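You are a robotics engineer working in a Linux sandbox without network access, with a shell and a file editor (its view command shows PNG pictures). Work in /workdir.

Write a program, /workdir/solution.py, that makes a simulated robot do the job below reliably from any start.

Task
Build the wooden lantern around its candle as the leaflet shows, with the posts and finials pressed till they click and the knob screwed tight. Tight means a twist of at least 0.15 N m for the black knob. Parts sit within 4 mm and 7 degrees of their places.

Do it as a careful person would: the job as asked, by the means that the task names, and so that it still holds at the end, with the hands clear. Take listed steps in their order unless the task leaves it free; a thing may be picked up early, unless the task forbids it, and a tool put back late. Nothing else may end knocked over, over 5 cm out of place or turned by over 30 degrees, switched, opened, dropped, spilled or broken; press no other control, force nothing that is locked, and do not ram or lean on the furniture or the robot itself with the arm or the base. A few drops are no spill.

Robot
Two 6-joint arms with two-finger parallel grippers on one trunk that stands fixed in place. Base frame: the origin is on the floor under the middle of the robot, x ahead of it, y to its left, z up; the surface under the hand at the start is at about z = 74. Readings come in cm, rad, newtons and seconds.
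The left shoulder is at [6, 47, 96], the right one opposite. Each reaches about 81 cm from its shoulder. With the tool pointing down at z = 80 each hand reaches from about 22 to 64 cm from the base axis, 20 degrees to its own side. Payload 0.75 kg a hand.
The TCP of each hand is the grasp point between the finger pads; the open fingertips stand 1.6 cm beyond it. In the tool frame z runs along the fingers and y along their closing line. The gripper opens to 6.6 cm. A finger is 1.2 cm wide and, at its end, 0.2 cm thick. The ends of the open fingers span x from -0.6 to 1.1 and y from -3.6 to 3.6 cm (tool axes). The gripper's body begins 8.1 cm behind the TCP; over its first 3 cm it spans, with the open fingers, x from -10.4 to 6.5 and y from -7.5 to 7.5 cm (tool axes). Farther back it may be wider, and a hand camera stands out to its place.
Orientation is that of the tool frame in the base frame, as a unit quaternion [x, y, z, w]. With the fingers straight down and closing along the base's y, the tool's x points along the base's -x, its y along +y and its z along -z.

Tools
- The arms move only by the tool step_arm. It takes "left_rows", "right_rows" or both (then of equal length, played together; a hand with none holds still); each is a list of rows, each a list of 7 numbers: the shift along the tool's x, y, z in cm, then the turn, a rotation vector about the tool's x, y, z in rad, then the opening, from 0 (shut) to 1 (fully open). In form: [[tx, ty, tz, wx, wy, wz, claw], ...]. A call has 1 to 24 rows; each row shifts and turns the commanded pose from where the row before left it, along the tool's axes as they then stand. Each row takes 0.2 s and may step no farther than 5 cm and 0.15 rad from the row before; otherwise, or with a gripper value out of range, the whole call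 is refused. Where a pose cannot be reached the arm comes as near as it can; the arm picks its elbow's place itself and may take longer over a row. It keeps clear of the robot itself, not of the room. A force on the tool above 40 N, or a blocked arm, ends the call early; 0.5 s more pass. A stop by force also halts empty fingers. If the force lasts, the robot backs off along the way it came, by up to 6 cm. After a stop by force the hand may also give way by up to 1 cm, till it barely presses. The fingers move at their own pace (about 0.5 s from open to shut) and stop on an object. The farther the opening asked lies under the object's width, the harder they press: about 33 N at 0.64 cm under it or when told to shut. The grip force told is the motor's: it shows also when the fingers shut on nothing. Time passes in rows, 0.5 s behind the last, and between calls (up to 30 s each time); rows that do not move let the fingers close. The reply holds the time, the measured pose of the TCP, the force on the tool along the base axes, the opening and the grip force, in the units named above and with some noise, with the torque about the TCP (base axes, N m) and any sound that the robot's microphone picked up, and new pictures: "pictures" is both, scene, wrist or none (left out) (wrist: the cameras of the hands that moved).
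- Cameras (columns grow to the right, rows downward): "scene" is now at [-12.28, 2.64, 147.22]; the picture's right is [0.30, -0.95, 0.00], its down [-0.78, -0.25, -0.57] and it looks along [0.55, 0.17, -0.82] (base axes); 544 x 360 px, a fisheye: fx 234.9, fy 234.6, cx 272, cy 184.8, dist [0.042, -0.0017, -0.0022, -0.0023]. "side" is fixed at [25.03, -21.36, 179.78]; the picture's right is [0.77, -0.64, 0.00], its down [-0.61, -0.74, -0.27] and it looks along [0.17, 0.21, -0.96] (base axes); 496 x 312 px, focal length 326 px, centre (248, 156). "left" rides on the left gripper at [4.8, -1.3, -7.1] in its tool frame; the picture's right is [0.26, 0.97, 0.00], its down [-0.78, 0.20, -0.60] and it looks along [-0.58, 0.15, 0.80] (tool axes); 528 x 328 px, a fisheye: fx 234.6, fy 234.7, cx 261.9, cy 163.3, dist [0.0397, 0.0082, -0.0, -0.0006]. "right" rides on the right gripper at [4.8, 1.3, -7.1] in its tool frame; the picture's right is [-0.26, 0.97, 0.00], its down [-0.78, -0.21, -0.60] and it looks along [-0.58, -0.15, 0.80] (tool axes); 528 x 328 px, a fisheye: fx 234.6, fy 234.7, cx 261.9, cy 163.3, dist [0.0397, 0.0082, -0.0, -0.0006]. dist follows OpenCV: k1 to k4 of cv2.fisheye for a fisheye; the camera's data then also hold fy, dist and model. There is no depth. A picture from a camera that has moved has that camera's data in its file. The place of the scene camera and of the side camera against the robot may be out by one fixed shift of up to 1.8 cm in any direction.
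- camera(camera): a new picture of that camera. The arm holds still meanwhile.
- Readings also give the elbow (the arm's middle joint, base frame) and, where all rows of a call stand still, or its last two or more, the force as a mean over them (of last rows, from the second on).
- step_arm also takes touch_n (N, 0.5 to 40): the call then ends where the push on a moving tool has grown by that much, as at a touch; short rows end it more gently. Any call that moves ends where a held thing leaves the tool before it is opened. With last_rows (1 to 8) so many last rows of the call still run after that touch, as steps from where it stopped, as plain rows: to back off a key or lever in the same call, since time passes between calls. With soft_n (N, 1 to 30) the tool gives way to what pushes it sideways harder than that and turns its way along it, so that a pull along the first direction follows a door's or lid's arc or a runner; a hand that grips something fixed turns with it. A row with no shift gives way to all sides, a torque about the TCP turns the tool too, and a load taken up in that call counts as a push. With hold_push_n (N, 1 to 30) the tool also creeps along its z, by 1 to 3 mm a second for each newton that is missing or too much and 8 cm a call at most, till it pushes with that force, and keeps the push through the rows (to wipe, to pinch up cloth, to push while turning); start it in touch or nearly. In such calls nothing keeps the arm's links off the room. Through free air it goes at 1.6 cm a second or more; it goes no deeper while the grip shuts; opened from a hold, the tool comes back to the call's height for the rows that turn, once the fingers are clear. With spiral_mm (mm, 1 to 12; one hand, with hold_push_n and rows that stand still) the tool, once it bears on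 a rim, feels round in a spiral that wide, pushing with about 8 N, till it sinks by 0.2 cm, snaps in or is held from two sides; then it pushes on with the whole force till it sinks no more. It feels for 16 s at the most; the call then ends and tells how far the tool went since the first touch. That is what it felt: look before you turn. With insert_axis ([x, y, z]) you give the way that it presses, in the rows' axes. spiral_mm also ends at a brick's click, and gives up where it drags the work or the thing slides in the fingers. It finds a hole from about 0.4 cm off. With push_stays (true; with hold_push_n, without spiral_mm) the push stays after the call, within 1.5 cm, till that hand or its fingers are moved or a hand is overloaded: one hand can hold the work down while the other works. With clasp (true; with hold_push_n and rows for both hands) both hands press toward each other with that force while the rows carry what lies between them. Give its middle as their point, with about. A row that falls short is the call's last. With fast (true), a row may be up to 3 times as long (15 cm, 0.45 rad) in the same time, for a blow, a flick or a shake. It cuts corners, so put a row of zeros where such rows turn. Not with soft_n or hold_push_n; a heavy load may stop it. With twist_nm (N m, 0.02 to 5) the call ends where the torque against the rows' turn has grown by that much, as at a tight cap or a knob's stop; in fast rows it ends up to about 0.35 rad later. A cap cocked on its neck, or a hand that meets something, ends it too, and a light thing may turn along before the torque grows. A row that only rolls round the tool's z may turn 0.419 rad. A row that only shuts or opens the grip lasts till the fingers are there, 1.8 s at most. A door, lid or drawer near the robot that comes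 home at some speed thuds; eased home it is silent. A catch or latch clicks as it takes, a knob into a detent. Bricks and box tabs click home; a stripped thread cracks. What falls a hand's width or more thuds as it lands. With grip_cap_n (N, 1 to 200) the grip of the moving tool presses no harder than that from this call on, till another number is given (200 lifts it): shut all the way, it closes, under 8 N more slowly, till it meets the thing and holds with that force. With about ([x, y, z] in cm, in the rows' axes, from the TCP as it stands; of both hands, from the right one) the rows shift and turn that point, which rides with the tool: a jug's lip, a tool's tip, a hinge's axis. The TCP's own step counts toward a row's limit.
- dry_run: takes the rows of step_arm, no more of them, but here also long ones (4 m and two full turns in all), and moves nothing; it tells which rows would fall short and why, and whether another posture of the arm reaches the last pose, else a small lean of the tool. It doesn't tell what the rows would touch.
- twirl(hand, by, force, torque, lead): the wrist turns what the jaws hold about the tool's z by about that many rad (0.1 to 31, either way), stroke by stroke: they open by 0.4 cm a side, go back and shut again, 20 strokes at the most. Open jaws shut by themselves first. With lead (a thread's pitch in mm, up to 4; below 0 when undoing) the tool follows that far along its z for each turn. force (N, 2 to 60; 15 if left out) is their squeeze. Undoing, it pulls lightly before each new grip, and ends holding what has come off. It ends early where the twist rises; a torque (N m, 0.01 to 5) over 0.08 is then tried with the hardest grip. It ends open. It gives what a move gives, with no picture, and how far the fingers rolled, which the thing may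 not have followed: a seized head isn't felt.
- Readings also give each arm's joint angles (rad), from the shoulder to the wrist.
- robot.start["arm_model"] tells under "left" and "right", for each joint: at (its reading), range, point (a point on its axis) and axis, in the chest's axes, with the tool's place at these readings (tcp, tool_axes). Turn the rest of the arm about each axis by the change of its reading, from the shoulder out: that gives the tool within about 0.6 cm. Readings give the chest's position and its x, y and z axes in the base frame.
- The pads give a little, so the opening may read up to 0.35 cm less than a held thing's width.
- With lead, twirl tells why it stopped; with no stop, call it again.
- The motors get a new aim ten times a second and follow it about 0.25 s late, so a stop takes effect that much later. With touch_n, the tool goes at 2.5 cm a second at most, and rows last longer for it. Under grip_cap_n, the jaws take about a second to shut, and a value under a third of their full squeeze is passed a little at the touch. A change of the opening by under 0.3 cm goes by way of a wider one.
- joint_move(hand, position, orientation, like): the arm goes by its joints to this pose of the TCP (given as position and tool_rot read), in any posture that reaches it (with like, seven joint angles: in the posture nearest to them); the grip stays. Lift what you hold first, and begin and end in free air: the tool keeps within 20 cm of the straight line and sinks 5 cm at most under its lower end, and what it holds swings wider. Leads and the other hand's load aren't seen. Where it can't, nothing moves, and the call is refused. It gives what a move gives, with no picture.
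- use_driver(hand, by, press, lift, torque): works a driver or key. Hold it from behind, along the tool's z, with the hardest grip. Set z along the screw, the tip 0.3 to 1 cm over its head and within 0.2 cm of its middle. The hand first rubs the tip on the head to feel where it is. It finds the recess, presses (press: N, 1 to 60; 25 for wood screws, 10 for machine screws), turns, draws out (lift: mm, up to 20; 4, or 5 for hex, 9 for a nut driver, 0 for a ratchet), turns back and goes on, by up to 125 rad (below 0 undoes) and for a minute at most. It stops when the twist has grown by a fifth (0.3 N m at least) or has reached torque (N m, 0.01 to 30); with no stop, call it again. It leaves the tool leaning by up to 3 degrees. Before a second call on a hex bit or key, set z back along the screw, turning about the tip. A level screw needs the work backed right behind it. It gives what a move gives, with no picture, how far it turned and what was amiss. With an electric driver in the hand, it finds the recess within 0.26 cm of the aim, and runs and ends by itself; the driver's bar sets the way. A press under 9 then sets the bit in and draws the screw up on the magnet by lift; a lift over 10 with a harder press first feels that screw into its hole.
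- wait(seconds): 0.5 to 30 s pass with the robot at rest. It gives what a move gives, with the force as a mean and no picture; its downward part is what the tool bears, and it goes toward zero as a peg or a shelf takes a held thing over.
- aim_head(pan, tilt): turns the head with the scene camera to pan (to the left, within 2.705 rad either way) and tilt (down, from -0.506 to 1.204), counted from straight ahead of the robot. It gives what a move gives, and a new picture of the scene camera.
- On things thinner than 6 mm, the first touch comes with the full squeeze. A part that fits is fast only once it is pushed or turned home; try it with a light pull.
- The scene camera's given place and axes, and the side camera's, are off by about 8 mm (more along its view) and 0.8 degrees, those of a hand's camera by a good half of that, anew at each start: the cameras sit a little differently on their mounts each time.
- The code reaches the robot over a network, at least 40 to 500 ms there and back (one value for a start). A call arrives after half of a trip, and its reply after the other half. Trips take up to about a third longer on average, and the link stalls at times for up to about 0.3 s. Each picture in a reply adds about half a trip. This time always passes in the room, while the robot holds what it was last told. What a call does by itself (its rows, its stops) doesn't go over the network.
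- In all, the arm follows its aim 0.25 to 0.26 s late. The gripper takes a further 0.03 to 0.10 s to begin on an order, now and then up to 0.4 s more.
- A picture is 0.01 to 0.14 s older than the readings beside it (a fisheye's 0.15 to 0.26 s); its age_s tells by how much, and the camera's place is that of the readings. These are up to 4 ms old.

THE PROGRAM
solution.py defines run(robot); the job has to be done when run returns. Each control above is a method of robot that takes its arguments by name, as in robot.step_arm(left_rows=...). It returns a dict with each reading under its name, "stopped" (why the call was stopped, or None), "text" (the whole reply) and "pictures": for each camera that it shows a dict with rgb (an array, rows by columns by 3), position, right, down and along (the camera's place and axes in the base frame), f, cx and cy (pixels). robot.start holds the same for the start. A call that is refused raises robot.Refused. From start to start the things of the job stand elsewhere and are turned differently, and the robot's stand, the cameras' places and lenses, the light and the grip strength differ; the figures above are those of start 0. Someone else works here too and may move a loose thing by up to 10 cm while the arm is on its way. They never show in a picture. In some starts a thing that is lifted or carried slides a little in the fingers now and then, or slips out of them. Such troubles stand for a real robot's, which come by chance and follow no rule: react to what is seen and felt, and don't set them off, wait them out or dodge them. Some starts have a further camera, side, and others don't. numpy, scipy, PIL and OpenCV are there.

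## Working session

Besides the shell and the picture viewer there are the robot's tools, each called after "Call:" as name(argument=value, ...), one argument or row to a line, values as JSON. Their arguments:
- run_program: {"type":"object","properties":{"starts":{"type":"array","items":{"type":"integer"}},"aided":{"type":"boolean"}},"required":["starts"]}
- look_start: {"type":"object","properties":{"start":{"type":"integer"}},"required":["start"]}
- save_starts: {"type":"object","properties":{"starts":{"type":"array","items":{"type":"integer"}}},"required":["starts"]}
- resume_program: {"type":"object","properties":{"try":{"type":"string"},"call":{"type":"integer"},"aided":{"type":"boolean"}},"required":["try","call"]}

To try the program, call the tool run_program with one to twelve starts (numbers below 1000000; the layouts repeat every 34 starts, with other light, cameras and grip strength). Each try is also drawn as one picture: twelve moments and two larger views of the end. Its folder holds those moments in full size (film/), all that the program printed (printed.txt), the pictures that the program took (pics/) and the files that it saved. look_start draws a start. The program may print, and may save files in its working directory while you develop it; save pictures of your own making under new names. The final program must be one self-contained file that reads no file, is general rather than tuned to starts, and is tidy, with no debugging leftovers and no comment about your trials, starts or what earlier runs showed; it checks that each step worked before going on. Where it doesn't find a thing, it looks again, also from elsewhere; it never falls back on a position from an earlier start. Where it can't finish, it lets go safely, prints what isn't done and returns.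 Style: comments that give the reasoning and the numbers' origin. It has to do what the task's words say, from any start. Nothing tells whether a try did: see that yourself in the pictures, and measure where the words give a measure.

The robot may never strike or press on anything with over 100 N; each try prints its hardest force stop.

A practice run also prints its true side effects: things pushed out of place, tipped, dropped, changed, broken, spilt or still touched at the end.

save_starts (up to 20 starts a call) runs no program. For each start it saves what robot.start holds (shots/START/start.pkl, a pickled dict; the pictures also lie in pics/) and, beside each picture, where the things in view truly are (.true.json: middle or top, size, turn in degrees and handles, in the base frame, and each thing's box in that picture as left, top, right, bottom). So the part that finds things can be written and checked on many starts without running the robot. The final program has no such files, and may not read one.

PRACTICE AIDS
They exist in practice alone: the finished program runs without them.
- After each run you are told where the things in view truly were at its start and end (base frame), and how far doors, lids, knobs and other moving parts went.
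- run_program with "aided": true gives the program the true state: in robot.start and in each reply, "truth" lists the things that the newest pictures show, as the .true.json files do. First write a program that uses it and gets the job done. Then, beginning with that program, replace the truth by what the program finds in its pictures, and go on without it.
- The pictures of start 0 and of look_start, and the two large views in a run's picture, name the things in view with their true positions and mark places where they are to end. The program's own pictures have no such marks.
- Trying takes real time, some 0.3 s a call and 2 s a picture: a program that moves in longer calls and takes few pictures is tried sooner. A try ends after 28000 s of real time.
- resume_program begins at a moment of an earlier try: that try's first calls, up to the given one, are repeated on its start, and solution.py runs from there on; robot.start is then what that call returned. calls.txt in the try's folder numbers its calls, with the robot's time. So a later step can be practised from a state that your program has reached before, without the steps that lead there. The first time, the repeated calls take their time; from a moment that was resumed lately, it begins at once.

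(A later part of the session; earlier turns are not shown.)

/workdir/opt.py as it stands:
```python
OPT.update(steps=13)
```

```bash
cd /workdir; cat src/i_*.py
```

```text
# ---------------------------------------------------------------- building

ROOF_HEIGHT = BASE_TOP - TENON + POST_TOP


class Spot:
    """Stands in for a thing that is yet to be put there."""

    def __init__(self, T):
        self.T = T

    def pose(self):
        return self.T


class Seat:
    """Where a part belongs: a pose on an owner (None: on the table), and the heights at which it can catch on the way in."""

    def __init__(self, kind, owner, T, gates, clicks=False):
        self.kind, self.owner, self.T, self.gates, self.clicks = kind, owner, T, gates, clicks

    def pose(self):
        return self.T if self.owner is None else self.owner.pose() @ self.T

    def goals(self):
        return [self.pose() @ spin for spin in turns(GRIPS[self.kind][3])]


def seats_for(kind, base, roof):
    """The leaflet's places for one kind of part."""
    if kind == 'post':
        return [Seat(kind, base, pose((x, y, BASE_TOP - TENON)), [TENON], clicks=True) for x, y in CORNERS]
    if kind == 'panel':
        return [Seat(kind, base, pose(R=about_z(yaw)) @ pose((0, 5.0, BASE_TOP)), [POST_TOP - TENON]) for yaw in QUARTERS]
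    if kind == 'finial':
        return [Seat(kind, roof, pose((x, y, ROOF_TOP)), [0.7], clicks=True) for x, y in ROOF_PINS]
    owner, height, tops = {
        'dish': (base, BASE_TOP, [BASE_TOP + 0.7]), 'candle': (base, BASE_TOP + 0.75, [BASE_TOP + 1.5]),
        'roof': (base, ROOF_HEIGHT, [BASE_TOP - TENON + 15.0]),
        'bead': (roof, ROOF_TOP + 3 * BLOCK_HEIGHT, [SCREW_TOP]), 'knob': (roof, ROOF_TOP + 3 * BLOCK_HEIGHT + 1.8, [SCREW_TOP]),
        **{name: (roof, ROOF_TOP + k * BLOCK_HEIGHT, [SCREW_TOP, 4.8]) for k, name in enumerate(BLOCK_WIDTHS)}}[kind]
    return [Seat(kind, owner, pose(height * UP), [top - height for top in tops])]


class Builder:
    ORDER = ['dish', 'candle'] + ['post'] * 4 + ['panel'] * 4 + ['roof', *BLOCK_WIDTHS, 'bead', 'knob'] + ['finial'] * 4

    def __init__(self, robot):
        self.bench = Bench(robot)
        self.world, self.planner = self.bench.world, Planner(self.bench)
        self.todo = ['survey', 'base'] + self.ORDER
        self.fitted, self.site = [], None

    def loose(self, kind):
        return [thing for thing in self.world.of(kind) if thing not in self.fitted]

    def watch(self, plan, seat):
        """Brings the other hand to where it sees the seat and is out of the way."""
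        hand, bench = plan.hand, self.bench
        watcher, put = bench.other(hand), plan.goal @ plan.hold
        poses = [shifted(put, height * UP) for height in (0, seat.gates[0] + 1, seat.gates[0] + 5)]
        poses += [T @ pose(-back * UP) for T in (put, plan.grasp()) for back in (0, 8)]
        solids = [hand.solids(hand.posture(T)) for T in poses]
        load = [(plan.part.shape, shifted(plan.goal, height * UP)) for height in (0, seat.gates[0] + 3)]
        keep_off = sum(solids, hand.solids() + load)
        if seat.owner is not None:
            bench.travel(watcher, bench.viewpoint(watcher, plan.goal[:3, 3] + seat.gates[0] * UP, 0.6, keep_off, solids[1]))
        elif Router(watcher, Room(keep_off), watcher.balls()).gap(watcher.q) < 4:
            bench.park(watcher)

    def sees(self, hand, part):
        sight = self.bench.look(hand).sights[part]
        return sight.share > 0.4 or sight.worth.sum() < 8

    def take(self, plan):
        hand, part, bench = plan.hand, plan.part, self.bench
        hand.open(hand.OPEN)
        backs = [back for back in (11, 9, 7, 5.5) if np.isfinite(strain(hand.posture(plan.grasp() @ pose(-back * UP))))]
        bench.travel(hand, hand.joints(plan.grasp() @ pose(-max(backs + [BACK_OFF]) * UP)))
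        part.loosen(bench.finder.doubt(part.kind, 0.1 if part.parent else 0.2))
        if not self.sees(hand, part):
            raise Trouble(f'the {part.kind} is not where it was')
        if not plan.lean[1, 2]:
            hand.open(opening(part.kind))
        hand.move(plan.grasp() @ pose(-(BACK_OFF - 1) * UP), step=1.6, tries=1)
        if not self.sees(hand, part):
            raise Trouble(f'the {part.kind} is not where it was')
        for _ in range(3):
            hand.move(plan.grasp(), step=0.8, tries=1)
            bench.look(hand)
            if (abs(step_to(inverse(plan.grasp()) @ hand.pose(), pose())[:3]) < [0.15, 0.15, 0.12]).all():
                break
        before = inverse(hand.pose()) @ part.pose() @ plan.lean
        hand.open(0)
        if not -0.4 < hand.gap - GRIPS[part.kind][2] < 0.3:
            raise Trouble(f'the fingers closed to {hand.gap} cm on the {part.kind}')
        # The pads centre the part between them and turn it flat against them.
        grip = carry(before, GRIPS[part.kind][0] * UP)
        square = turn(cross(before[:3, :3] @ plan.hold[:3, 1], np.array([0.0, 1, 0])))
        part.put(pose(grip * [1, 0, 1], square) @ pose(-grip) @ before, np.zeros(6), hand.fingers)
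        part.loosen([0.06, 0.03, 0.06, 0.006, 0.015, 0.01], about=grip)
        hand.held = part

    def align(self, hand, seat, height, within, tries=3):
        """Holds the part this high over its seat, by what both cameras show."""
        part, bench = hand.held, self.bench
        for attempt in range(tries + 1):
            bench.look(hand)
            bench.look(bench.other(hand))
            miss = step_to(shifted(min(seat.goals(), key=lambda T: apart(T, part.pose())), height * UP), part.pose())
            if attempt == tries or (norm(miss[:2]) + abs(miss[5]) * footprint(part.kind) < within
                                    and -0.6 < miss[2] < 0.2 and norm(miss[3:5]) < 0.015):
                return
            miss[2] = miss[2] if miss[2] > 0.2 else min(miss[2], 0)   # rising would have to overcome the shoulder's friction
            hand.move(nudged(part.pose(), miss) @ inverse(part.local()), step=0.6, tries=1)

    def lower(self, hand, seat, height):
        """Goes straight down to this height over the seat; returns how far the part stayed above it."""
        def above():
            return hand.held.pose()[2, 3] - seat.pose()[2, 3] - height

        hand.follow(hand.line(shifted(hand.pose(), -above() * UP), 0.4), free=False)
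        return above()

    def fit(self, plan, seat):
        hand, part, bench = plan.hand, plan.part, self.bench
        top = seat.gates[0]
        goal = shifted(plan.goal, (top + 1.5) * UP)
        bench.travel(hand, hand.joints(goal @ inverse(part.local())))
        part.loosen([0.1, 0.02, 0.1, 0.004, 0.03, 0.006], about=np.zeros(3))
        if seat.owner is None:
            bench.look(hand)
            hand.move(shifted(plan.goal, 0.6 * UP) @ inverse(part.local()), step=0.6)
            self.lower(hand, seat, -0.2)
        else:
            for gate in seat.gates:
                for attempt in range(4):
                    self.align(hand, seat, gate + 0.4, 0.1)
                    if self.lower(hand, seat, gate - 0.7) < 0.35:
                        break
                    bench.look(hand)
                    bench.look(bench.other(hand))
                    hand.feel(8, 4)
                    bench.look(hand)
                    bench.look(bench.other(hand))
                    if part.pose()[2, 3] - seat.pose()[2, 3] < gate - 0.35:
                        break
                    hand.move(shifted(hand.pose(), 0.5 * UP), step=0.3, tries=1)
                else:
                    raise Trouble(f'the {part.kind} does not go in')
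            self.lower(hand, seat, -0.1)
            for force in (10, 18, 26) if seat.clicks else (5,):
                if 'click' in hand.press(force)['text']:
                    break
            hand.press(0)
        self.let_go(hand, seat)

    def let_go(self, hand, seat):
        part, bench = hand.held, self.bench
        hand.open(opening(part.kind))
        hand.held = None
        if seat.owner is None:
            T = part.pose()
            part.put(upright([*T[:2, 3], seat.pose()[2, 3]], yaw_of(T)), bench.finder.doubt(part.kind, 0.2))
        else:
            goal = min(seat.goals(), key=lambda T: apart(T, part.pose()))
            part.put(inverse(seat.owner.pose()) @ goal, spread(0.04, 0.1, 0.006, 0.02), seat.owner)
            self.fitted.append(part)
            self.world.of('base')[0].loosen(spread(0.15, 0.002, 0.0002, 0.015))
        hand.move(hand.pose() @ pose(-BACK_OFF * UP), step=1.0, tries=1)
        hand.open(hand.OPEN)
        bench.look(hand)
        if seat.owner is not None:
            bench.look(bench.other(hand))

    def transfer(self, plan, seat):
        self.watch(plan, seat)
        self.take(plan)
        plan.hand.follow(plan.hand.line(shifted(plan.hand.pose(), 2.5 * UP), 0.5), free=False)
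        self.bench.look(plan.hand)
        self.fit(plan, seat)

    def set_aside(self, part, onward, extra=()):
        """Moves a part to a free spot from which onward finds a plan for it."""
        options = []
        for k, place in enumerate(self.planner.spots(part, extra)):
            plan = self.planner.plan(part, [pose(place) @ spin for spin in turns(24)], 0)
            later = plan and onward(plan.goal)
            if later:
                options.append((plan.cost + later.cost + 0.1 * k, plan))
            if options and min(cost for cost, _ in options) < 1.5 + 0.5 * k:
                plan = min(options, key=lambda option: option[0])[1]
                return self.transfer(plan, Seat(part.kind, None, plan.goal, [0.0]))
        raise Trouble(f'there is no place to set the {part.kind} aside')

    def make_room(self, part):
        """Sets a part aside if it would lie under the lantern, or be hard to bring to its seat once that stands."""
        early, base = part.kind in ('dish', 'candle'), SHAPES['base']
        gone = self.world.of('base') if early else self.world.of('base', 'post', 'panel', 'roof', 'candle', 'dish')
        standing = self.bench.placed([part, *gone]) + [(base if early else SHAPES['lantern'], self.site)]
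        seats = seats_for(part.kind, Spot(self.site), Spot(shifted(self.site, ROOF_HEIGHT * UP)))
        seat = max(seats, key=lambda seat: norm(seat.pose()[:3, 3] - SHOULDER['left']))

        def onward(start):
            return self.planner.plan(part, seat.goals(), seat.gates[0], start, standing)

        swept = [(base, T) for T in self.planner.slide(self.world.of('base')[0].pose(), self.site)]
        gap = min(abs(carry(inverse(T), part.pose()[:3, 3])[:2]).max() for _, T in swept) - base.half[0] - footprint(part.kind)
        near = norm((part.pose() - self.site)[:2, 3]) < 22 or part.kind == 'knob'
        if gap < 1 or near and getattr(onward(part.pose()), 'cost', np.inf) > 4:
            self.set_aside(part, onward, swept)

    def move_base(self):
        """Slides the base to the site. Its peg is too short to carry it safely, so it is only just lifted."""
        base = self.world.of('base')[0]
        self.site = self.planner.site(base) if self.site is None else self.site
        for part in sorted(self.world.of(*LOOSE), key=lambda part: -part.shape.height):
            if part.kind != 'roof':
                self.make_room(part)
        seat = Seat('base', None, self.site, [0.0])
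        plan = self.planner.plan(base, [self.site], 0)
        hand = plan.hand
        self.watch(plan, seat)
        self.take(plan)
        path = [hand.q]
        for T in self.planner.slide(base.pose(), self.site):
            path += hand.line(shifted(T, 0.3 * UP) @ inverse(base.local()), 1.0, path[-1], slow=False)
        hand.follow(path[1:], free=False)
        self.lower(hand, seat, -0.1)
        self.let_go(hand, seat)

    def add(self, kind):
        base, roof = self.world.of('base')[0], self.world.of('roof')[0]
        seats = [seat for seat in seats_for(kind, base, roof)
                 if all(norm(seat.pose()[:3, 3] - part.pose()[:3, 3]) > 2 for part in self.fitted if part.kind == kind)]
        # The rack is emptied from the front and the seats are filled from the back: nothing then blocks reach or view.
        seat = max(seats, key=lambda seat: norm(seat.pose()[:3, 3] - SHOULDER['left']))
        part = min(self.loose(kind), key=lambda part: norm(part.pose()[:3, 3] - SHOULDER['left']))

        def to_seat(start=None):
            return self.planner.plan(part, seat.goals(), seat.gates[0], start)

        plan = to_seat()
        if part.parent is None and (plan is None or plan.cost > 6):   # it has to change hands or grips
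            self.set_aside(part, to_seat)
            plan = to_seat()
        if plan is None:
            raise Trouble(f'no hand can bring the {kind} to its place')
        self.transfer(plan, seat)

    def step(self, name):
        if name == 'survey':
            self.bench.survey()
        elif name == 'base':
            self.move_base()
        else:
            self.add(name)

    def build(self):
        while self.todo:
            self.step(self.todo[0])
            self.todo.pop(0)


def run(robot):
    Builder(robot).build()
```

```bash
cd /workdir; cat src/f_*.py src/g_*.py
```

```text
# ---------------------------------------------------------------- one arm

def camera_pose(data):
    U, _, V = np.linalg.svd(np.array([data['right'], data['down'], data['along']]).T)
    return pose(data['position'], U @ V)


class Hand:
    """Moves one arm, whose joints trail their commands by friction and sag.

    A joint only follows once its command leads it by a certain angle. That lead is added to each
    command, for the direction that the joint is to go in, and is learnt anew from each free move.
    """
    # The leads in rad, measured on these arms: the middle between both directions and half their
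    # difference, each as a constant and as a share of the joint's load.
    SAG = np.array([[0, -4, -4, 0, -1, 1], [0, -9.5, -8, 0, 0, 0]]) / 1000
    PLAY = np.array([[2.1, 3.5, 2.5, 1.2, 2, 1.2], [0, 7.5, 5, 0, 0, 0]]) / 1000
    SCATTER = np.array([1.2, 2, 2.5, 3, 3.5, 3]) / 1000   # of a lead from move to move
    STIFFNESS = np.array([70, 265, 240, 70, 190, 20])   # N m a rad, measured by pressing
    TICK = 0.00153   # the step of the joint readings
    OPEN = 6.6

    def __init__(self, robot, world, side, hands):
        self.robot, self.side, self.hands = robot, side, hands
        start = robot.start
        self.wrist = Wrist(world, side, self.angles(start))
        tool = pose(start[f'{side}_position'], Rotation.from_quat(start[f'{side}_tool_rot']).as_matrix())
        mount = inverse(tool) @ camera_pose(start['pictures'][side])
        self.camera = Camera(world, mount, [0.35, 0.35, 0.5] + [0.006] * 3, self.wrist)   # the task's mounting error
        self.fingers = Thing(world, 'fingers', pose(), [0.08] * 3 + [0.002] * 3, self.wrist)
        self.command, self.claw, self.held = self.q, 1.0, None
        self.way, self.learnt = np.zeros(6), np.zeros((6, 2))   # for each joint: more sag, more play
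        self.unsure = np.tile(np.diag([0.003, 0.002]) ** 2, (6, 1, 1))
        self.read(start)

    def angles(self, reply):
        return np.array(reply[f'{self.side}_joint angles'])[READINGS] * SIGNS[self.side]

    @property
    def q(self):
        return self.wrist.q

    def read(self, reply):
        if (self.angles(reply) != self.q).any():
            self.wrist.read(self.angles(reply))
        self.gap = reply[f'{self.side}_finger_gap']

    def call(self, tool, **arguments):
        reply = getattr(self.robot, tool)(**arguments)
        for hand in self.hands.values():
            hand.read(reply)
        return reply

    def pose(self, q=None):
        """Where the fingers truly are, now or at the readings q."""
        return self.wrist.pose(q) @ self.fingers.local()

    def posture(self, T):
        """Roughly the readings at any number of poses; good enough to judge their strain."""
        errors = self.wrist.world.x[self.wrist.errors]
        return joints_for(self.side, pose(-errors[9:12]) @ T) - errors[:6]

    def joints(self, T, near=None):
        """The readings at which the fingers truly have the pose T, by Newton's method."""
        q = self.posture(T) if near is None else near
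        for _ in range(6):
            miss = step_to(T, self.pose(q))
            if norm(miss * [1, 1, 1, 20, 20, 20]) < 0.005:
                break
            tool, points, axes = linkage(self.side, q)
            q = q + np.clip(np.linalg.solve(np.vstack([cross(axes, tool[:3, 3] - points).T, axes.T]), miss), -0.3, 0.3)
        if norm(miss[:3]) > 0.1 or q[2] < CRANK + 0.2 or q[4] < 0.12 or (q < LOWEST).any() or (q > HIGHEST).any():
            raise Trouble(f'the {self.side} hand cannot reach there')
        return q

    def balls(self, gap=None):
        load = self.held and (self.held.shape, inverse(self.pose()) @ self.held.pose())
        return bulk(self.gap if gap is None else gap, load)

    def solids(self, q=None):
        """The hand and forearm as obstacles for the other hand."""
        _, points, axes = linkage(self.side, self.q if q is None else q)
        forearm = pose(points[2], np.c_[cross(axes[2], axes[3]), axes[2], axes[3]])
        return [(SHAPES['gripper'], self.pose(q)), (SHAPES['fingers'], self.pose(q)), (SHAPES['forearm'], forearm)]

    def lead(self, q, way):
        load = loads(self.side, q)
        return (self.SAG[0] + self.SAG[1] * load + self.learnt[:, 0]
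                + way * (self.PLAY[0] + self.PLAY[1] * abs(load) + self.learnt[:, 1]))

    def learn(self, before, asked):
        """A small Kalman filter for each joint. One that has stuck shows only that it needs more than it got."""
        surprise = self.command - self.q - self.lead(self.q, self.way)
        stuck = self.q == before
        self.unsure += np.diag([0.0006, 0.0002]) ** 2 * (1 + 10 * min(norm(self.q - before), 1))
        for k in np.flatnonzero(asked & ~(stuck & (surprise * self.way < 0))):
            lever = np.array([1, self.way[k]])
            gain = self.unsure[k] @ lever / (lever @ self.unsure[k] @ lever + self.SCATTER[k] ** 2)
            self.learnt[k] += gain * np.clip(surprise[k] + stuck[k] * self.way[k] * self.TICK, -0.01, 0.01)
            self.unsure[k] -= np.outer(gain, lever @ self.unsure[k])

    def rows(self, command):
        """The rows from the last command to this one, each within the tool's limits."""
        count = int(apart(linkage(self.side, self.command)[0], linkage(self.side, command)[0]) / 3.6) + 1
        poses = [linkage(self.side, q)[0] for q in np.linspace(self.command, command, count + 1)]
        self.command = command
        return [[*step_to(inverse(a) @ b, pose()).tolist(), self.claw] for a, b in zip(poses, poses[1:])]

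    def play(self, rows, pictures='none', **options):
        for k in range(0, len(rows), 24):
            reply = self.call('step_arm', **{f'{self.side}_rows': rows[k:k + 24]}, **options,
                              pictures=pictures if k + 24 >= len(rows) else 'none')
            if reply['stopped'] or 'out of reach' in reply['text']:
                self.recover()
                raise Trouble(f'the {self.side} arm was stopped: {reply["stopped"] or "out of reach"}')
        return reply

    def follow(self, path, free=True, rest=1):
        """Takes the joints through the readings of the path."""
        rows, before, moved = [], self.q, np.zeros(6, bool)
        at = self.q
        for q in path:
            going = abs(q - at) > 0.5 * self.TICK
            self.way, at, moved = np.where(going, np.sign(q - at), self.way), np.where(going, q, at), moved | going
            rows += self.rows(np.where(going, q + self.lead(q, self.way), self.command))
        reply = self.play(rows + self.rows(self.command) * rest)
        if free:
            self.learn(before, moved)
        return reply

    def line(self, T, step, q=None, slow=True):
        """Readings along the straight line to T, from here or from the readings q, slowing down towards its end."""
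        start, path, done = self.pose(q), [self.q if q is None else q], 0.0
        length = apart(start, T) + 1e-6
        while done < length:
            done = min(done + min(step, 0.12 + 0.5 * (length - done) if slow else step), length)
            path.append(self.joints(nudged(start, step_to(T, start) * done / length), path[-1]))
        return path[1:]

    def move(self, T, step=1.0, within=0.3, tries=3):
        """Goes straight to T through free air, and makes good what is missing."""
        for _ in range(tries):
            self.follow(self.line(T, step))
            if apart(self.pose(), T) < within:
                return

    def open(self, gap):
        claw = float(np.clip(gap / self.OPEN, 0, 1))
        if claw != self.claw:
            self.claw = claw
            self.play(self.rows(self.command) * 2)

    def press(self, force):
        """Presses straight down from where the tool rests, by loading each joint with its share of the force."""
        tool, points, axes = linkage(self.side, self.q)
        torques = -force * cross(axes, tool[:3, 3] - points)[:, 2] / 100
        command = self.q + self.lead(self.q, np.sign(torques) * (abs(torques) > 0.3)) + torques / self.STIFFNESS
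        return self.play([row for q in np.linspace(self.command, command, 5)[1:] for row in self.rows(q)])

    def feel(self, force, width):
        """Feels for a hole in a spiral of this width in mm, pushing straight down."""
        down = -self.pose()[2, :3]
        reply = self.call('step_arm', **{f'{self.side}_rows': self.rows(self.command) * 2}, pictures='none',
                          hold_push_n=force, spiral_mm=width, insert_axis=down.tolist())
        self.command = self.q   # the spiral leaves the command where the tool is
        return reply

    def reckon(self):
        """Gives the arm a command that is known here: rows only tell it steps from its last one."""
        self.command = self.q + self.lead(self.q, np.zeros(6))
        T = linkage(self.side, self.command)[0]
        self.call('joint_move', hand=self.side, position=T[:3, 3].tolist(),
                  orientation=Rotation.from_matrix(T[:3, :3]).as_quat().tolist(),
                  like=np.insert(self.command * SIGNS[self.side], 2, 0).tolist())

    def recover(self):
        self.reckon()

    def hide(self, picture):
        """Leaves this hand and its forearm out of the picture."""
        own = picture.camera is self.camera
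        for side in (-1, 1):
            corners = [carry(self.pose(), section) for section in finger_corners(self.gap, side)]
            for near, far in zip(corners, corners[1:]):
                picture.blot(picture.free, np.vstack([near, far]), 3 if own else 1)
        for shape, T in [] if own else self.solids()[::2]:
            for block in shape.blocks:
                corners = carry(T, box_corners(*block))
                if (carry(inverse(picture.T), corners)[:, 2] > 1).all():
                    picture.blot(picture.free, corners, 2)


# ---------------------------------------------------------------- looking about

LOOSE = ['dish', 'candle', 'roof', *BLOCK_WIDTHS, 'bead', 'knob'] + ['finial'] * 4   # the parts that have no rack


class Bench:
    """Both hands, and what their cameras have shown of the table."""
    # The right hand's first views, mirrored for the left: the TCP from the middle between the
    # trays, tilt and roll. The first shows both trays and the base; then the roll changes by
    # degrees, so that each view's error is small by what the ones before have taught.
    SURVEY = [(0, -16, 27, 0.6, -2.9), (8, -40, 27, 0.6, -2.9), (-8, -52, 27, 0.5, -2.9), (-14, -10, 28, 0.5, -2.9),
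              (-6, -24, 24, 0.15, -1.7), (-14, -10, 24, 0.2, -0.7), (-18, -26, 24, 0, 0.9), (-20, -46, 26, -0.2, 0)]
    CLEAR_VIEW = unit(np.array([-0.25, 0, 1]))   # in the tool frame: between the picture's top and the fingertips

    def __init__(self, robot):
        self.world, self.hands, self.head = World(), {}, None
        self.finder = Finder(self.world)
        self.stand = self.world.add('stand', pose(), np.zeros(6))
        for side in HANDS:
            self.hands[side] = Hand(robot, self.world, side, self.hands)

    def other(self, hand):
        return self.hands['left' if hand.side == 'right' else 'right']

    def placed(self, without=()):
        """Shapes and poses of all that is not in a hand."""
        return [(thing.shape, thing.pose()) for thing in self.world.things
                if thing not in without and not any(thing is hand.held for hand in self.hands.values())]

    def travel(self, hand, q):
        room = Room(self.placed() + self.other(hand).solids())
        hand.follow(Router(hand, room, hand.balls()).way(hand.q, q))

    def aimed(self, hand, place, tilt, roll):
        """The readings for a pose that is given for the right hand, or its mirror image for the left."""
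        sign = 1 if hand.side == 'right' else -1
        place = np.array(place) * [1, sign, 1]
        way = place - SHOULDER[hand.side]
        return hand.posture(pose(place, tool_axes(np.arctan2(way[1], way[0]), tilt, sign * roll)))

    def park(self, hand):
        self.travel(hand, self.aimed(hand, (30, -50, 108), 0, 0))

    def look(self, hand, tries=2):
        """Takes a picture with a hand's camera and learns from it."""
        picture = Picture(hand.robot.camera(camera=hand.side)['pictures'][hand.side], hand.camera)
        if hand.gap > 3 and not hand.held:
            hand.fingers.shape = finger_shape(hand.gap)
            self.world.study(picture, [hand.fingers], 1)
        for either in self.hands.values():
            either.hide(picture)
        picture.sights = self.world.study(picture, [thing for thing in self.world.things if thing.kind not in ('leaflet', 'wall', 'stand')], tries)
        return picture

    def look_with_head(self):
        data = self.hands['left'].call('aim_head', pan=0, tilt=0.9)['pictures']['scene']
        self.head = self.head or Camera(self.world, camera_pose(data), [0.8] * 3 + [0.012] * 3)   # the task's error
        picture = Picture(data, self.head)
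        for hand in self.hands.values():
            hand.hide(picture)
        return picture

    def find_trays(self):
        """Finds the large things from the head, and with them what stands in the trays' racks."""
        world, picture = self.world, self.look_with_head()
        trays, bases = (self.finder.guesses(kind, [picture], count, []) for kind, count in (('tray', 2), ('base', 1)))
        if len(trays) < 2 or not bases:
            raise Trouble('the trays and the base are not to be seen')
        rough, exact = spread(1.5, 0.02, 0.002, 0.08), spread(0.2, 0.01, 0.001, 0.005)
        left, right = (world.add('tray', T, rough) for _, T in sorted(trays, key=lambda guess: -guess[1][1, 3]))
        world.add('base', bases[0][1], rough)
        rack = world.add('rack', pose(), exact, left)
        world.add('sticks', pose(), exact, right)
        for x in RACK_PLACES:
            world.add('post', pose((x, POST_ROW, TRAY_FLOOR)), spread(0.1, 0.01, 0.006, 0.02), rack)
            world.add('panel', upright((x, PANEL_ROW, TRAY_FLOOR), np.pi / 2), spread(0.15, 0.01, 0.015, 0.015), rack)
        world.study(picture, world.of('tray', 'base'))
        self.finder.find_leaflet(picture)
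        world.add('wall', shifted(pose(right.pose()[:3, 3]), (0, -42, 0)), np.zeros(6))   # the nearest that the wall stands
        return picture

    def sweep(self):
        """Pictures of the whole table from both hands."""
        middle = np.mean([tray.pose()[:3, 3] for tray in self.world.of('tray')], 0)
        pictures = []
        for hand in self.hands.values():
            self.park(self.other(hand))
            for *offset, tilt, roll in self.SURVEY:
                q = self.aimed(hand, middle * [0.5, 0.5 if hand.side == 'right' else -0.5, 1] + [26, 0, 0] + offset, tilt, roll)
                if np.isfinite(strain(q)):
                    self.travel(hand, q)
                    pictures.append(self.look(hand, tries=8))
        return pictures

    def survey(self):
        for hand in self.hands.values():
            hand.reckon()
        for hand in self.hands.values():
            self.park(hand)
        from_head = self.find_trays()
        pictures = self.sweep() + [from_head]
        self.world.study(from_head, self.world.of('tray', 'base', 'rack', 'post', 'panel'))
        self.finder.find_front_edge(pictures)
        self.finder.find(LOOSE, pictures)

    def viewpoint(self, hand, target, slope, keep_off=(), in_the_way=(), unlike=()):
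        """A posture in which the camera looks down at the target at about this slope.

        The hand stays clear of the shapes to keep off, and of the directions that it is to be unlike.
        """
        way, mount = target - SHOULDER[hand.side], hand.camera.local()[:3, 3]
        poses = [hand.pose()] * bool((unit(carry(inverse(hand.pose()), target) - mount) @ self.CLEAR_VIEW) > 0.975)
        for swing, tilt, roll in itertools.product(np.arange(-0.9, 1, 0.3), np.arange(0, 1.3, 0.2), (0, -0.8, 0.8, -1.6, 1.6, -2.7, 2.7)):
            R = tool_axes(np.arctan2(way[1], way[0]) + swing, tilt, roll)
            poses += [pose(target - R @ (distance * self.CLEAR_VIEW + mount), R) for distance in (21, 25, 29, 34)]
        poses = np.array(poses)
        postures, eyes = hand.posture(poses), poses[:, :3, 3] + poses[:, :3, :3] @ mount
        rays, travel = unit(eyes - target), norm((postures - hand.q) * [1, 1, 1, 0.5, 0.5, 0.3])
        costs = (strain(postures) + norm(eyes - target) / 8 + 4 * (np.arcsin(rays[:, 2]) - slope) ** 2
                 + 0.3 * travel + 0.5 * (travel > 0.05))
        for eye in unlike:
            costs += 6 * ramp(rays @ unit(eye - target), 0.8, 1)
        router = Router(hand, Room(self.placed() + list(keep_off)), bulk(hand.OPEN))
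        around = target + 2.0 * np.array([(np.cos(a), np.sin(a), 0.3) for a in np.arange(8) * np.pi / 4])
        best = np.inf, None
        for k in np.argsort(costs):
            if costs[k] >= best[0]:
                break
            gap = router.gap(postures[k])
            if gap > 2.0:
                hidden = np.any([shape.hides(carry(inverse(T), around), carry(inverse(T), eyes[k]))
                                 for shape, T in [*in_the_way, (self.stand.shape, pose())]], 0)
                best = min(best, (costs[k] + 0.5 * max(4 - gap, 0) + 4 * hidden.mean(), k))
        if best[1] is None:
            raise Trouble(f'the {hand.side} hand finds no place to look from')
        return postures[best[1]]
```

```bash
cd /workdir; cat src/h_*.py src/e_*.py harness.py
```

```text
# ---------------------------------------------------------------- planning grips

# For each kind: the height at which it is gripped, how far the fingertips reach beyond that, its
# width there, and how many turns about its axis leave it the same (24 stands for round).
# The base is lifted by its centre peg and the roof by its square one.
GRIPS = {'base': (2.45, 0.35, 0.66, 1), 'dish': (0.9, 0.65, 5.8, 24), 'candle': (5.5, 1.2, 4.4, 24),
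         'post': (12.6, 1.2, 2.0, 4), 'panel': (12.1, 0.7, 0.5, 2), 'roof': (3.6, 1.1, 1.15, 4),
         'bead': (0.9, 0.6, 2.3, 24), 'knob': (1.6, 1.1, 2.96, 24), 'finial': (0.8, 0.55, 1.66, 24),
         **{name: (0.7, 0.5, wide, 4) for name, wide in BLOCK_WIDTHS.items()}}
BACK_OFF = 4.0   # how far the fingers come from and go back along themselves


def hold_on(kind, tilt):
    """The fingers' pose in the part's frame. Tilting must not bring their lower corner any lower."""
    height, beyond = GRIPS[kind][:2]
    R = tool_axes(0, tilt)
    lower = beyond * np.cos(tilt) + 0.48 * abs(np.sin(tilt))   # a fingertip is 0.96 wide
    return pose((height + max(lower - beyond, 0)) * UP - R @ (TIP - beyond * UP), R)


def opening(kind):
    """The gap with which the fingers go round a part and let go of it."""
    return min(GRIPS[kind][2] + 1.4, Hand.OPEN)


def footprint(kind):
    """The radius that a part needs on the table, however it is turned."""
    half = SHAPES[kind].half
    return half[0] if GRIPS[kind][3] > 4 else norm(half[:2])


def turns(count):
    return [pose(R=about_z(2 * np.pi * k / count)) for k in range(count)]


class Plan:
    """One hand takes a part with the fingers at hold, in the part's frame, and puts it at the goal."""

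    def __init__(self, cost, hand, part, hold, goal, lean):
        self.cost, self.hand, self.part, self.hold, self.goal, self.lean = cost, hand, part, hold, goal, lean

    def grasp(self):
        return self.part.pose() @ self.lean @ self.hold


class Planner:
    """Chooses hands, grips and places for the things of a bench."""

    def __init__(self, bench):
        self.bench = bench

    def easiest(self, hand, poses, rise, room, balls, limit=np.inf):
        """The cost and number of the best of these poses of the fingers, from which they also rise and back off."""
        raised, back = poses.copy(), poses @ pose(-BACK_OFF * UP)
        raised[:, 2, 3] += rise
        costs = strain(hand.posture(poses)) + (strain(hand.posture(raised)) + strain(hand.posture(back))) / 2
        best = limit, None
        for k in np.argsort(costs):
            if costs[k] >= best[0]:
                break
            gap = min(room.gap(T, balls, upward=4) for T in (poses[k], back[k]))
            cost = costs[k] + 3 * ramp(-gap, -1.5, -0.15) ** 2
            if gap > 0.15 and cost < best[0]:
                best = cost, k
        return best

    def plan(self, part, goals, entry, start=None, later=None):
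        """The easiest way to bring a part to one of the goals, or None. It enters them from entry higher up."""
        kind, start = part.kind, part.pose() if start is None else start
        room, balls = Room(self.bench.placed([part])), bulk(opening(kind))
        at_start, at_goal = (room, room) if later is None else (Room(later), Room([(SHAPES['base'], pose())]))
        itself = Room([(part.shape, pose(100 * UP))])
        # A panel can lean in its rack's slot, which brings the farthest one within reach.
        leans = [0, -0.1, 0.1, -0.17, 0.17] if kind == 'panel' and part.parent else [0]
        starts = [(pose(R=turn([lean, 0, 0])), spin, 15 * abs(lean)) for lean in leans for spin in turns(GRIPS[kind][3])]
        best = Plan(np.inf, *[None] * 5)
        twirled = kind == 'knob' and entry > 0   # that turns it about the tool's own axis
        tilts = [0.0] if twirled else sorted(np.arange(-1.05, 1.1, 0.15), key=abs)
        for tilt, round_peg in itertools.product(tilts, turns(24 if kind == 'base' else 1)):
            # Tilted back, the camera is right over the part and sees nothing of a tall one's lower end.
            hold, cost = round_peg @ hold_on(kind, tilt), 1.5 * tilt ** 2 + max(-tilt, 0) * GRIPS[kind][0] / 8
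            for hand in self.bench.hands.values() if itself.gap(shifted(hold, 100 * UP), balls, upward=4) > 0.2 else ():
                put, goal = self.easiest(hand, np.array(goals) @ hold, entry + 1.5, at_goal, balls, best.cost - cost)
                for penalty in sorted({penalty for *_, penalty in starts}) if goal is not None else ():
                    options = [option for option in starts if option[2] == penalty]
                    poses = np.array([start @ lean @ spin @ hold for lean, spin, _ in options])
                    take, k = self.easiest(hand, poses, 2.5, at_start, balls, best.cost - cost - put - penalty)
                    if k is not None:
                        lean, spin, _ = options[k]
                        best = Plan(cost + put + penalty + take, hand, part, spin @ hold, goals[goal] @ inverse(spin), lean)
        return best if best.hand else None

    @staticmethod
    def slide(start, site):
        """The base's poses as it slides to the site; it turns only once it is clear of where it stood."""
        step = step_to(site, start)
        return [nudged(start, step * np.repeat([share, ramp(share, 0.3, 1)], 3)) for share in np.linspace(0, 1, 14)]

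    def site(self, base):
        """Where to build: the base starts too far out for an upright tool, which the knob needs."""
        finder, left = self.bench.finder, SHOULDER['left']
        small = [thing for thing in self.bench.world.of(*LOOSE) if thing.kind != 'roof']
        room = Room(self.bench.placed([base] + small))
        edge = np.pad(skin(base.shape, 2.0), ((0, 0), (0, 1)))
        edge = edge[abs(edge[:, 2] - 0.25) < 0.01] + [0, 0, 0.2, 0]
        options, start = [], base.pose()
        least = min(0.8, room.gap(start, edge, upward=100) - 0.1)
        for place in np.mgrid[24:56:1.0, -20:20:1.0, TABLE:TABLE + 1].reshape(3, -1).T:
            far = {side: norm((place - SHOULDER[side])[:2]) for side in HANDS}
            # An upright tool reaches 49 cm easily, and the knob's height up to 53. The left hand
            # has the rack on its side and so the finest work; the right may tilt.
            cost = 2 * max(far['left'] - 49, 0) ** 2 + max(far['right'] - 55, 0) ** 2 + 60 * max(min(far.values()) - 52, 0) ** 2
            way = np.linspace(start[:2, 3], place[:2], 5)
            cost += 12 * sum(norm(way - thing.pose()[:2, 3]).min() < 11 for thing in small)
            # With a corner towards the left arm, its wrist turns equally little for all four panels.
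            options += [(cost + 60 * off ** 2, upright(place, np.arctan2(*(place - left)[1::-1]) + np.pi / 4 + off))
                        for off in np.arange(-0.75, 0.8, 0.15)]
        best = np.inf, None
        for cost, T in sorted(options, key=lambda option: option[0]):
            if cost >= best[0]:
                break
            if finder.on_table(carry(T, [(x, y, 0) for x, y in CORNERS]), 2.5).all():   # no press may tip it over the edge
                T, gap = min((T @ spin for spin in turns(4)), key=lambda T: apart(T, start)), room.gap(T, edge, upward=100)
                cost += 10 * max(3 - gap, 0) ** 2
                if gap > 1.0 and cost < best[0] and all(room.gap(on, edge, upward=100) > least for on in self.slide(start, T)):
                    best = cost, T
        if best[1] is None:
            raise Trouble('there is no room to build')
        return best[1]

    def spots(self, part, extra):
        """Free places for a part on the table or in a tray, the roomiest and nearest first."""
        finder, room = self.bench.finder, Room(self.bench.placed([part]) + list(extra))
        reach = footprint(part.kind)
        ring = np.array([(reach * np.cos(a), reach * np.sin(a), 0.6, 0) for a in np.arange(12) * np.pi / 6] + [(0, 0, 0.6, 0)])
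        options = []
        for place in np.mgrid[22:60:1.5, -50:46:2.0, TABLE:TABLE + 1].reshape(3, -1).T:
            place[2] = finder.floor_at(place)
            gap = room.gap(pose(place), ring, upward=100) if finder.on_table(place, reach + 2) else 0
            if gap > 1.0:
                near = min(norm((place - shoulder)[:2]) for shoulder in SHOULDER.values())
                options.append((norm(place - part.pose()[:3, 3]) / 15 + max(4.5 - gap, 0) + max(near - 48, 0) / 4, place))
        places = []
        for _, place in sorted(options, key=lambda option: option[0]):
            if all(norm(place - other) > 5 for other in places):
                places.append(place)
        return places


# ---------------------------------------------------------------- keeping clear

def skin(shape, spacing):
    """Points all over a shape's surface."""
    found = []
    for (middle, half), rounded in zip(shape.blocks, shape.rounding):
        grid = np.stack(np.meshgrid(*(np.linspace(-1, 1, int(2 * h / spacing) + 2) for h in half)), -1).reshape(-1, 3)
        grid = grid[abs(grid).max(1) > 0.999]
        if rounded:
            grid[:, :2] *= (abs(grid[:, :2]).max(1) / (norm(grid[:, :2]) + 1e-9))[:, None]
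        found.append(middle + grid * half)
    return np.vstack(found)


def bulk(gap, load=None):
    """The hand, with its load as a shape and a pose in the tool frame, as balls: rows of x, y, z and radius."""
    sections = np.array(FINGER)[::-1]
    points = []
    for z in (1.6, 1.1, 0.5, -0.3, -1.2, -2.3, -3.4, -4.7, -5.9, -7.0):
        back, front, thick = (np.interp(z, sections[:, 0], sections[:, k]) for k in (1, 2, 3))
        points += [(x, side * (gap / 2 + y), z, 0) for side in (-1, 1)
                   for x in (back, (back + front) / 2, front) for y in (0, thick / 2, thick)]
    balls = [points, np.pad(GRIPPER_SKIN, ((0, 0), (0, 1)), constant_values=0.6)]
    if load is not None:
        shape, T = load
        balls.append(np.pad(carry(T, skin(shape, np.clip(shape.radius / 4, 0.6, 1.6))), ((0, 0), (0, 1))))
    return np.vstack(balls)


GRIPPER_SKIN = skin(SHAPES['gripper'], 2.4)


class Room:
    """The table and what stands on it, as boxes with rounded upright edges."""
    FAR = 5.0   # gaps wider than this are not told apart

    def __init__(self, placed):
        blocks = [(T[:3, :3], carry(T, middle), half, rounded) for shape, T in placed
                  for (middle, half), rounded in zip(shape.blocks, shape.rounding)]
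        self.axes, self.middles, halves, self.rounding = map(np.array, zip(*blocks))
        self.cores = halves - np.outer(self.rounding, [1, 1, 0])
        self.extents = (abs(self.axes) @ halves[..., None])[..., 0] + self.FAR

    def gap(self, T, balls, upward=1.0):
        """The least gap round the balls at pose T. Gaps above a thing count upward times their size."""
        points, radii = carry(T, balls[:, :3]), balls[:, 3]
        near = ((self.middles + self.extents > points.min(0)) & (self.middles - self.extents < points.max(0))).all(1)
        out = abs((points - self.middles[near, None]) @ self.axes[near]) - self.cores[near, None]
        x, y = out[..., 0], out[..., 1]
        side = np.hypot(np.maximum(x, 0), np.maximum(y, 0)) + np.minimum(np.maximum(x, y), 0) - self.rounding[near, None]
        gaps = np.maximum(side - radii, (out[..., 2] - radii) * upward)
        return min(gaps.min(initial=self.FAR), (points[:, 2] - radii - TABLE).min() * upward)


def apart(T0, T1):
    """How far the hand's outermost parts, some 25 cm round the TCP, move between two poses."""
    step = step_to(T1, T0)
    return np.hypot(norm(step[:3]), 25 * norm(step[3:]))


class Router:
    """Finds a way through the room for one hand, as straight runs of its joints."""

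    def __init__(self, hand, room, balls):
        self.hand, self.room, self.balls = hand, room, balls

    def gap(self, q):
        T, points, _ = linkage(self.hand.side, q)
        forearm = np.c_[np.linspace(points[2], points[3], 8), np.full(8, 4.0)]
        return min(self.room.gap(self.hand.pose(q), self.balls), self.room.gap(pose(), forearm))

    def length(self, q0, q1):
        poses = [linkage(self.hand.side, q)[0] for q in np.linspace(q0, q1, 4)]
        return sum(apart(a, b) for a, b in zip(poses, poses[1:])) + 1e-3

    def run(self, q0, q1, least):
        """Rows from q0 to q1, slow at both ends and near things, and their cost; None if the gap is too small."""
        length, done, cost, rows, gap = self.length(q0, q1), 0.0, 0.0, [], self.gap(q0)
        while done < length:
            step = min(np.clip(0.9 * gap, 0.7, 3.2), 0.6 + 0.7 * done, 0.25 + 0.5 * (length - done))
            done = min(done + step, length)
            rows.append(q0 + (q1 - q0) * done / length)
            gap = self.gap(rows[-1])
            if gap < least or not np.isfinite(strain(rows[-1] * [1, 1, 1, 1, 1, 0] + [0, 0, 0.05, 0, 0.05, 0])):
                return None, np.inf
            cost += step * (1 + 3 * max(3.0 - gap, 0) ** 2)   # soft joints sway by a centimetre or two
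        return rows, cost

    def lifted(self, q, height):
        """The posture raised by this height, and drawn in where the arm is too short for that."""
        T = shifted(linkage(self.hand.side, q)[0], height * UP)
        wrist = T[:3, 3] - T[:3, 2] * HAND_LENGTH - SHOULDER[self.hand.side]
        too_far = norm(wrist[:2]) - np.sqrt(max(57.5 ** 2 - wrist[2] ** 2, 0))
        return joints_for(self.hand.side, shifted(T, -max(too_far, 0) * unit(wrist * [1, 1, 0])))

    def way(self, q0, q1):
        least = min(0.8, self.gap(q0) - 0.25, self.gap(q1) - 0.25)
        stops = [q0, q1] + [self.lifted(q, height) for q in (q0, q1) for height in (3, 7, 12, 18, 25)]
        stops.append(self.lifted((q0 + q1) / 2, 20))
        chance, runs = np.random.default_rng(0), {}
        for _ in range(3):
            stops = stops[:2] + [q for q in stops[2:] if np.isfinite(strain(q)) and self.gap(q) > least]
            poses = [linkage(self.hand.side, q)[0] for q in stops]
            costs = np.array([[runs[a.tobytes(), b.tobytes()][1] if (a.tobytes(), b.tobytes()) in runs
                               else max(apart(Ta, Tb), 25 * abs(a - b)[5]) for b, Tb in zip(stops, poses)]
                              for a, Ta in zip(stops, poses)])
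            while True:   # only the runs of the cheapest way are tried out, till one holds no surprise
                total, before = dijkstra(costs + 8, indices=0, return_predecessors=True)
                if not np.isfinite(total[1]):
                    break
                legs = [(before[1], 1)]
                while legs[0][0]:
                    legs.insert(0, (before[legs[0][0]], legs[0][0]))
                keys = [(stops[i].tobytes(), stops[j].tobytes()) for i, j in legs]
                if all(key in runs for key in keys):
                    return [q for key in keys for q in runs[key][0]]
                for (i, j), key in zip(legs, keys):
                    if key not in runs:
                        runs[key] = self.run(stops[i], stops[j], least)
                        costs[i, j] = runs[key][1]
            stops += [self.lifted(q + chance.normal(0, [0.15, 0.15, 0.2, 0.2, 0.3, 0.6]), chance.uniform(0, 15))
                      for q in (q0, q1) for _ in range(10)]
        raise Trouble(f'the {self.hand.side} hand has no clear way')
# ================= development harness (not part of the final program)
import pickle, time, traceback, os, sys
np.set_printoptions(precision=2, suppress=True, linewidth=200, legacy='1.25')
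OPT = {}
exec(open('/workdir/opt.py').read())
class Proxy:
    def __init__(s, robot, n=0):
        s.r, s.start, s.n, s.f, s.t = robot, robot.start, n, open('log.pkl', 'wb'), 0
        s.Refused = robot.Refused; s.keep('start', {}, robot.start)
    def keep(s, name, k, r):
        r = dict(r); r['pictures'] = {c: {a: b for a, b in p.items() if a != 'rgb'} for c, p in r.get('pictures', {}).items()}
        ex = {h: (H.command.copy(), H.way.copy(), H.learnt.copy(), H.held and H.held.kind) for h, H in B[0].bench.hands.items()} if B else None
        pickle.dump((name, k, r, ex), s.f); s.f.flush()
    def __getattr__(s, name):
        def call(**k):
            r = getattr(s.r, name)(**k); s.n += 1; s.keep(name, k, r); s.t = r.get('time', s.t)
            ex = [l for l in r['text'].split('\n') if l and not l.startswith(('time', 'left_', 'right_', 'chest', 'head pan')) and 'joints allow' not in l]
            if ex and name != 'camera': log('   !', name, ex)
            return r
        return call
B, PX, LOGF, NPIC = [], [], [], [0]
def log(*a):
    print(f'[{PX[0].n} {PX[0].t:.0f}s]', *a, file=LOGF[0], flush=True)
class Pk(pickle.Pickler):
    def persistent_id(s, o):
        if isinstance(o, Proxy): return ('robot', 0)
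        if isinstance(o, type) and globals().get(o.__name__) is o and o.__module__ == Builder.__module__: return ('class', o.__name__)
        if isinstance(o, Shape):
            for k, v in SHAPES.items():
                if v is o: return ('shape', k)
class Un(pickle.Unpickler):
    def persistent_load(s, p): return PX[0] if p[0] == 'robot' else globals()[p[1]] if p[0] == 'class' else SHAPES[p[1]]
def hook(cls, name, before=None, after=None):
    if not hasattr(cls, name): return
    old = getattr(cls, name)
    def new(*a, **k):
        if before: before(*a, **k)
        r = old(*a, **k)
        if after: after(r, *a, **k)
        return r
    setattr(cls, name, new)
def checkpoint(b, name, *a):
    log('=====', name, 'cpu %.0f' % time.process_time())
    with open(f'cp{PX[0].n}.pkl', 'wb') as f: Pk(f).dump(b)
def looked(p, bench, hand, *a, **k):
    S = p.sights; NPIC[0] += 1; dots = []
    for s in S.values():
        if s.count and hasattr(s, 'spots'):
            g = s.hit & (abs(((s.found - s.spots) * s.across).sum(1)) < 1.1) if hasattr(s, 'found') and len(s.found) == len(s.spots) else np.zeros(s.count, bool)
            dots.append(np.c_[s.spots, g].astype(np.float32))
    pickle.dump((PX[0].n, hand.side, np.vstack(dots) if dots else np.zeros((0, 3)), np.packbits(p.free)), DOTS); DOTS.flush()
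    held = [h.held for h in bench.hands.values() if h.held]; f = OPT.get('focus')
    t = lambda x: '%s %.2f/%d' % (x.kind[:4], S[x].share, S[x].worth.sum())
    s = ''
    if held and OPT.get('seat'):
        goal = min(OPT['seat'].goals(), key=lambda T: apart(T, held[0].pose())); m = step_to(held[0].pose(), goal)
        if norm(m[:2]) < 3: s = 'miss %s %s' % (m[:3], (m[3:] * 1000).round())
        s += ' inhand %s' % (bench.world.x[held[0].unknowns] * [1, 1, 1, 100, 100, 100])[[0, 2, 4]]
    elif f in S and OPT.get('plan') and hand is OPT['plan'].hand and f.parent is OPT['par']:
        s = 'off %s' % (inverse(OPT['plan'].grasp()) @ hand.pose())[:3, 3]
    log('look', hand.side[0], '%.2f' % agreement(S.values()), t(f) if f in S else '', s, *['LOW ' + t(x) for x in S if x is not f and x.kind not in ('tray','sticks','rack') and S[x].worth.sum() > 15 and S[x].share < .25 and hasattr(S[x], 'found')])
def transferring(b, plan, seat):
    OPT.update(focus=plan.part, seat=seat, plan=plan, par=plan.part.parent); T = plan.goal @ plan.hold
    log('plan', plan.part.kind, plan.hand.side, 'cost %.1f' % plan.cost, 'tilt %.2f' % np.arcsin(-plan.hold[2, 0]), 'lean %.2f' % plan.lean[1, 2], plan.part.pose()[:3, 3], '->', plan.goal[:3, 3], 'q', plan.hand.posture(plan.grasp())[3:], plan.hand.posture(T)[3:])
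hook(Builder, 'step', checkpoint); hook(Bench, 'look', None, looked); hook(Builder, 'watch', transferring)
hook(Builder, 'lower', None, lambda r, b, hand, seat, h, *a, **k: log('lower to %.2f: above %.2f' % (h, r)))
hook(Hand, 'press', None, lambda r, h, f, *a, **k: log('press', f, r[h.side + '_ft_force'], 'z %.2f' % h.pose()[2, 3], 'gap', h.gap))
hook(Hand, 'open', None, lambda r, h, g: g == 0 and log('shut', h.gap))
hook(Finder, 'find', None, lambda r, f, kinds, *a, **k: log('found', len(r), 'of', len(kinds), [(t.kind[:3], *t.pose()[:2, 3].round(1)) for t in r]))
def run(robot):
    global DOTS
    LOGF.append(open('log.txt', 'w')); DOTS = open('dots.pkl', 'wb'); cp = OPT.get('resume')
    PX.append(Proxy(robot, int(cp.split('cp')[-1][:-4]) if cp else 0))
    B.append(Un(open(cp, 'rb')).load() if cp else Builder(PX[0])); b = B[0]
    if 'steps' in OPT: b.todo = b.todo[:OPT['steps']]
    if 'patch' in OPT: OPT['patch'](b)
    try: b.build()
    except BaseException as e:
        log(traceback.format_exc()); print('FAILED', b.todo[:1], repr(e))
    checkpoint(b, 'end'); print('calls', PX[0].n, 'pics', NPIC[0], 'cpu %.0f' % time.process_time(), 'left', len(b.todo))
```

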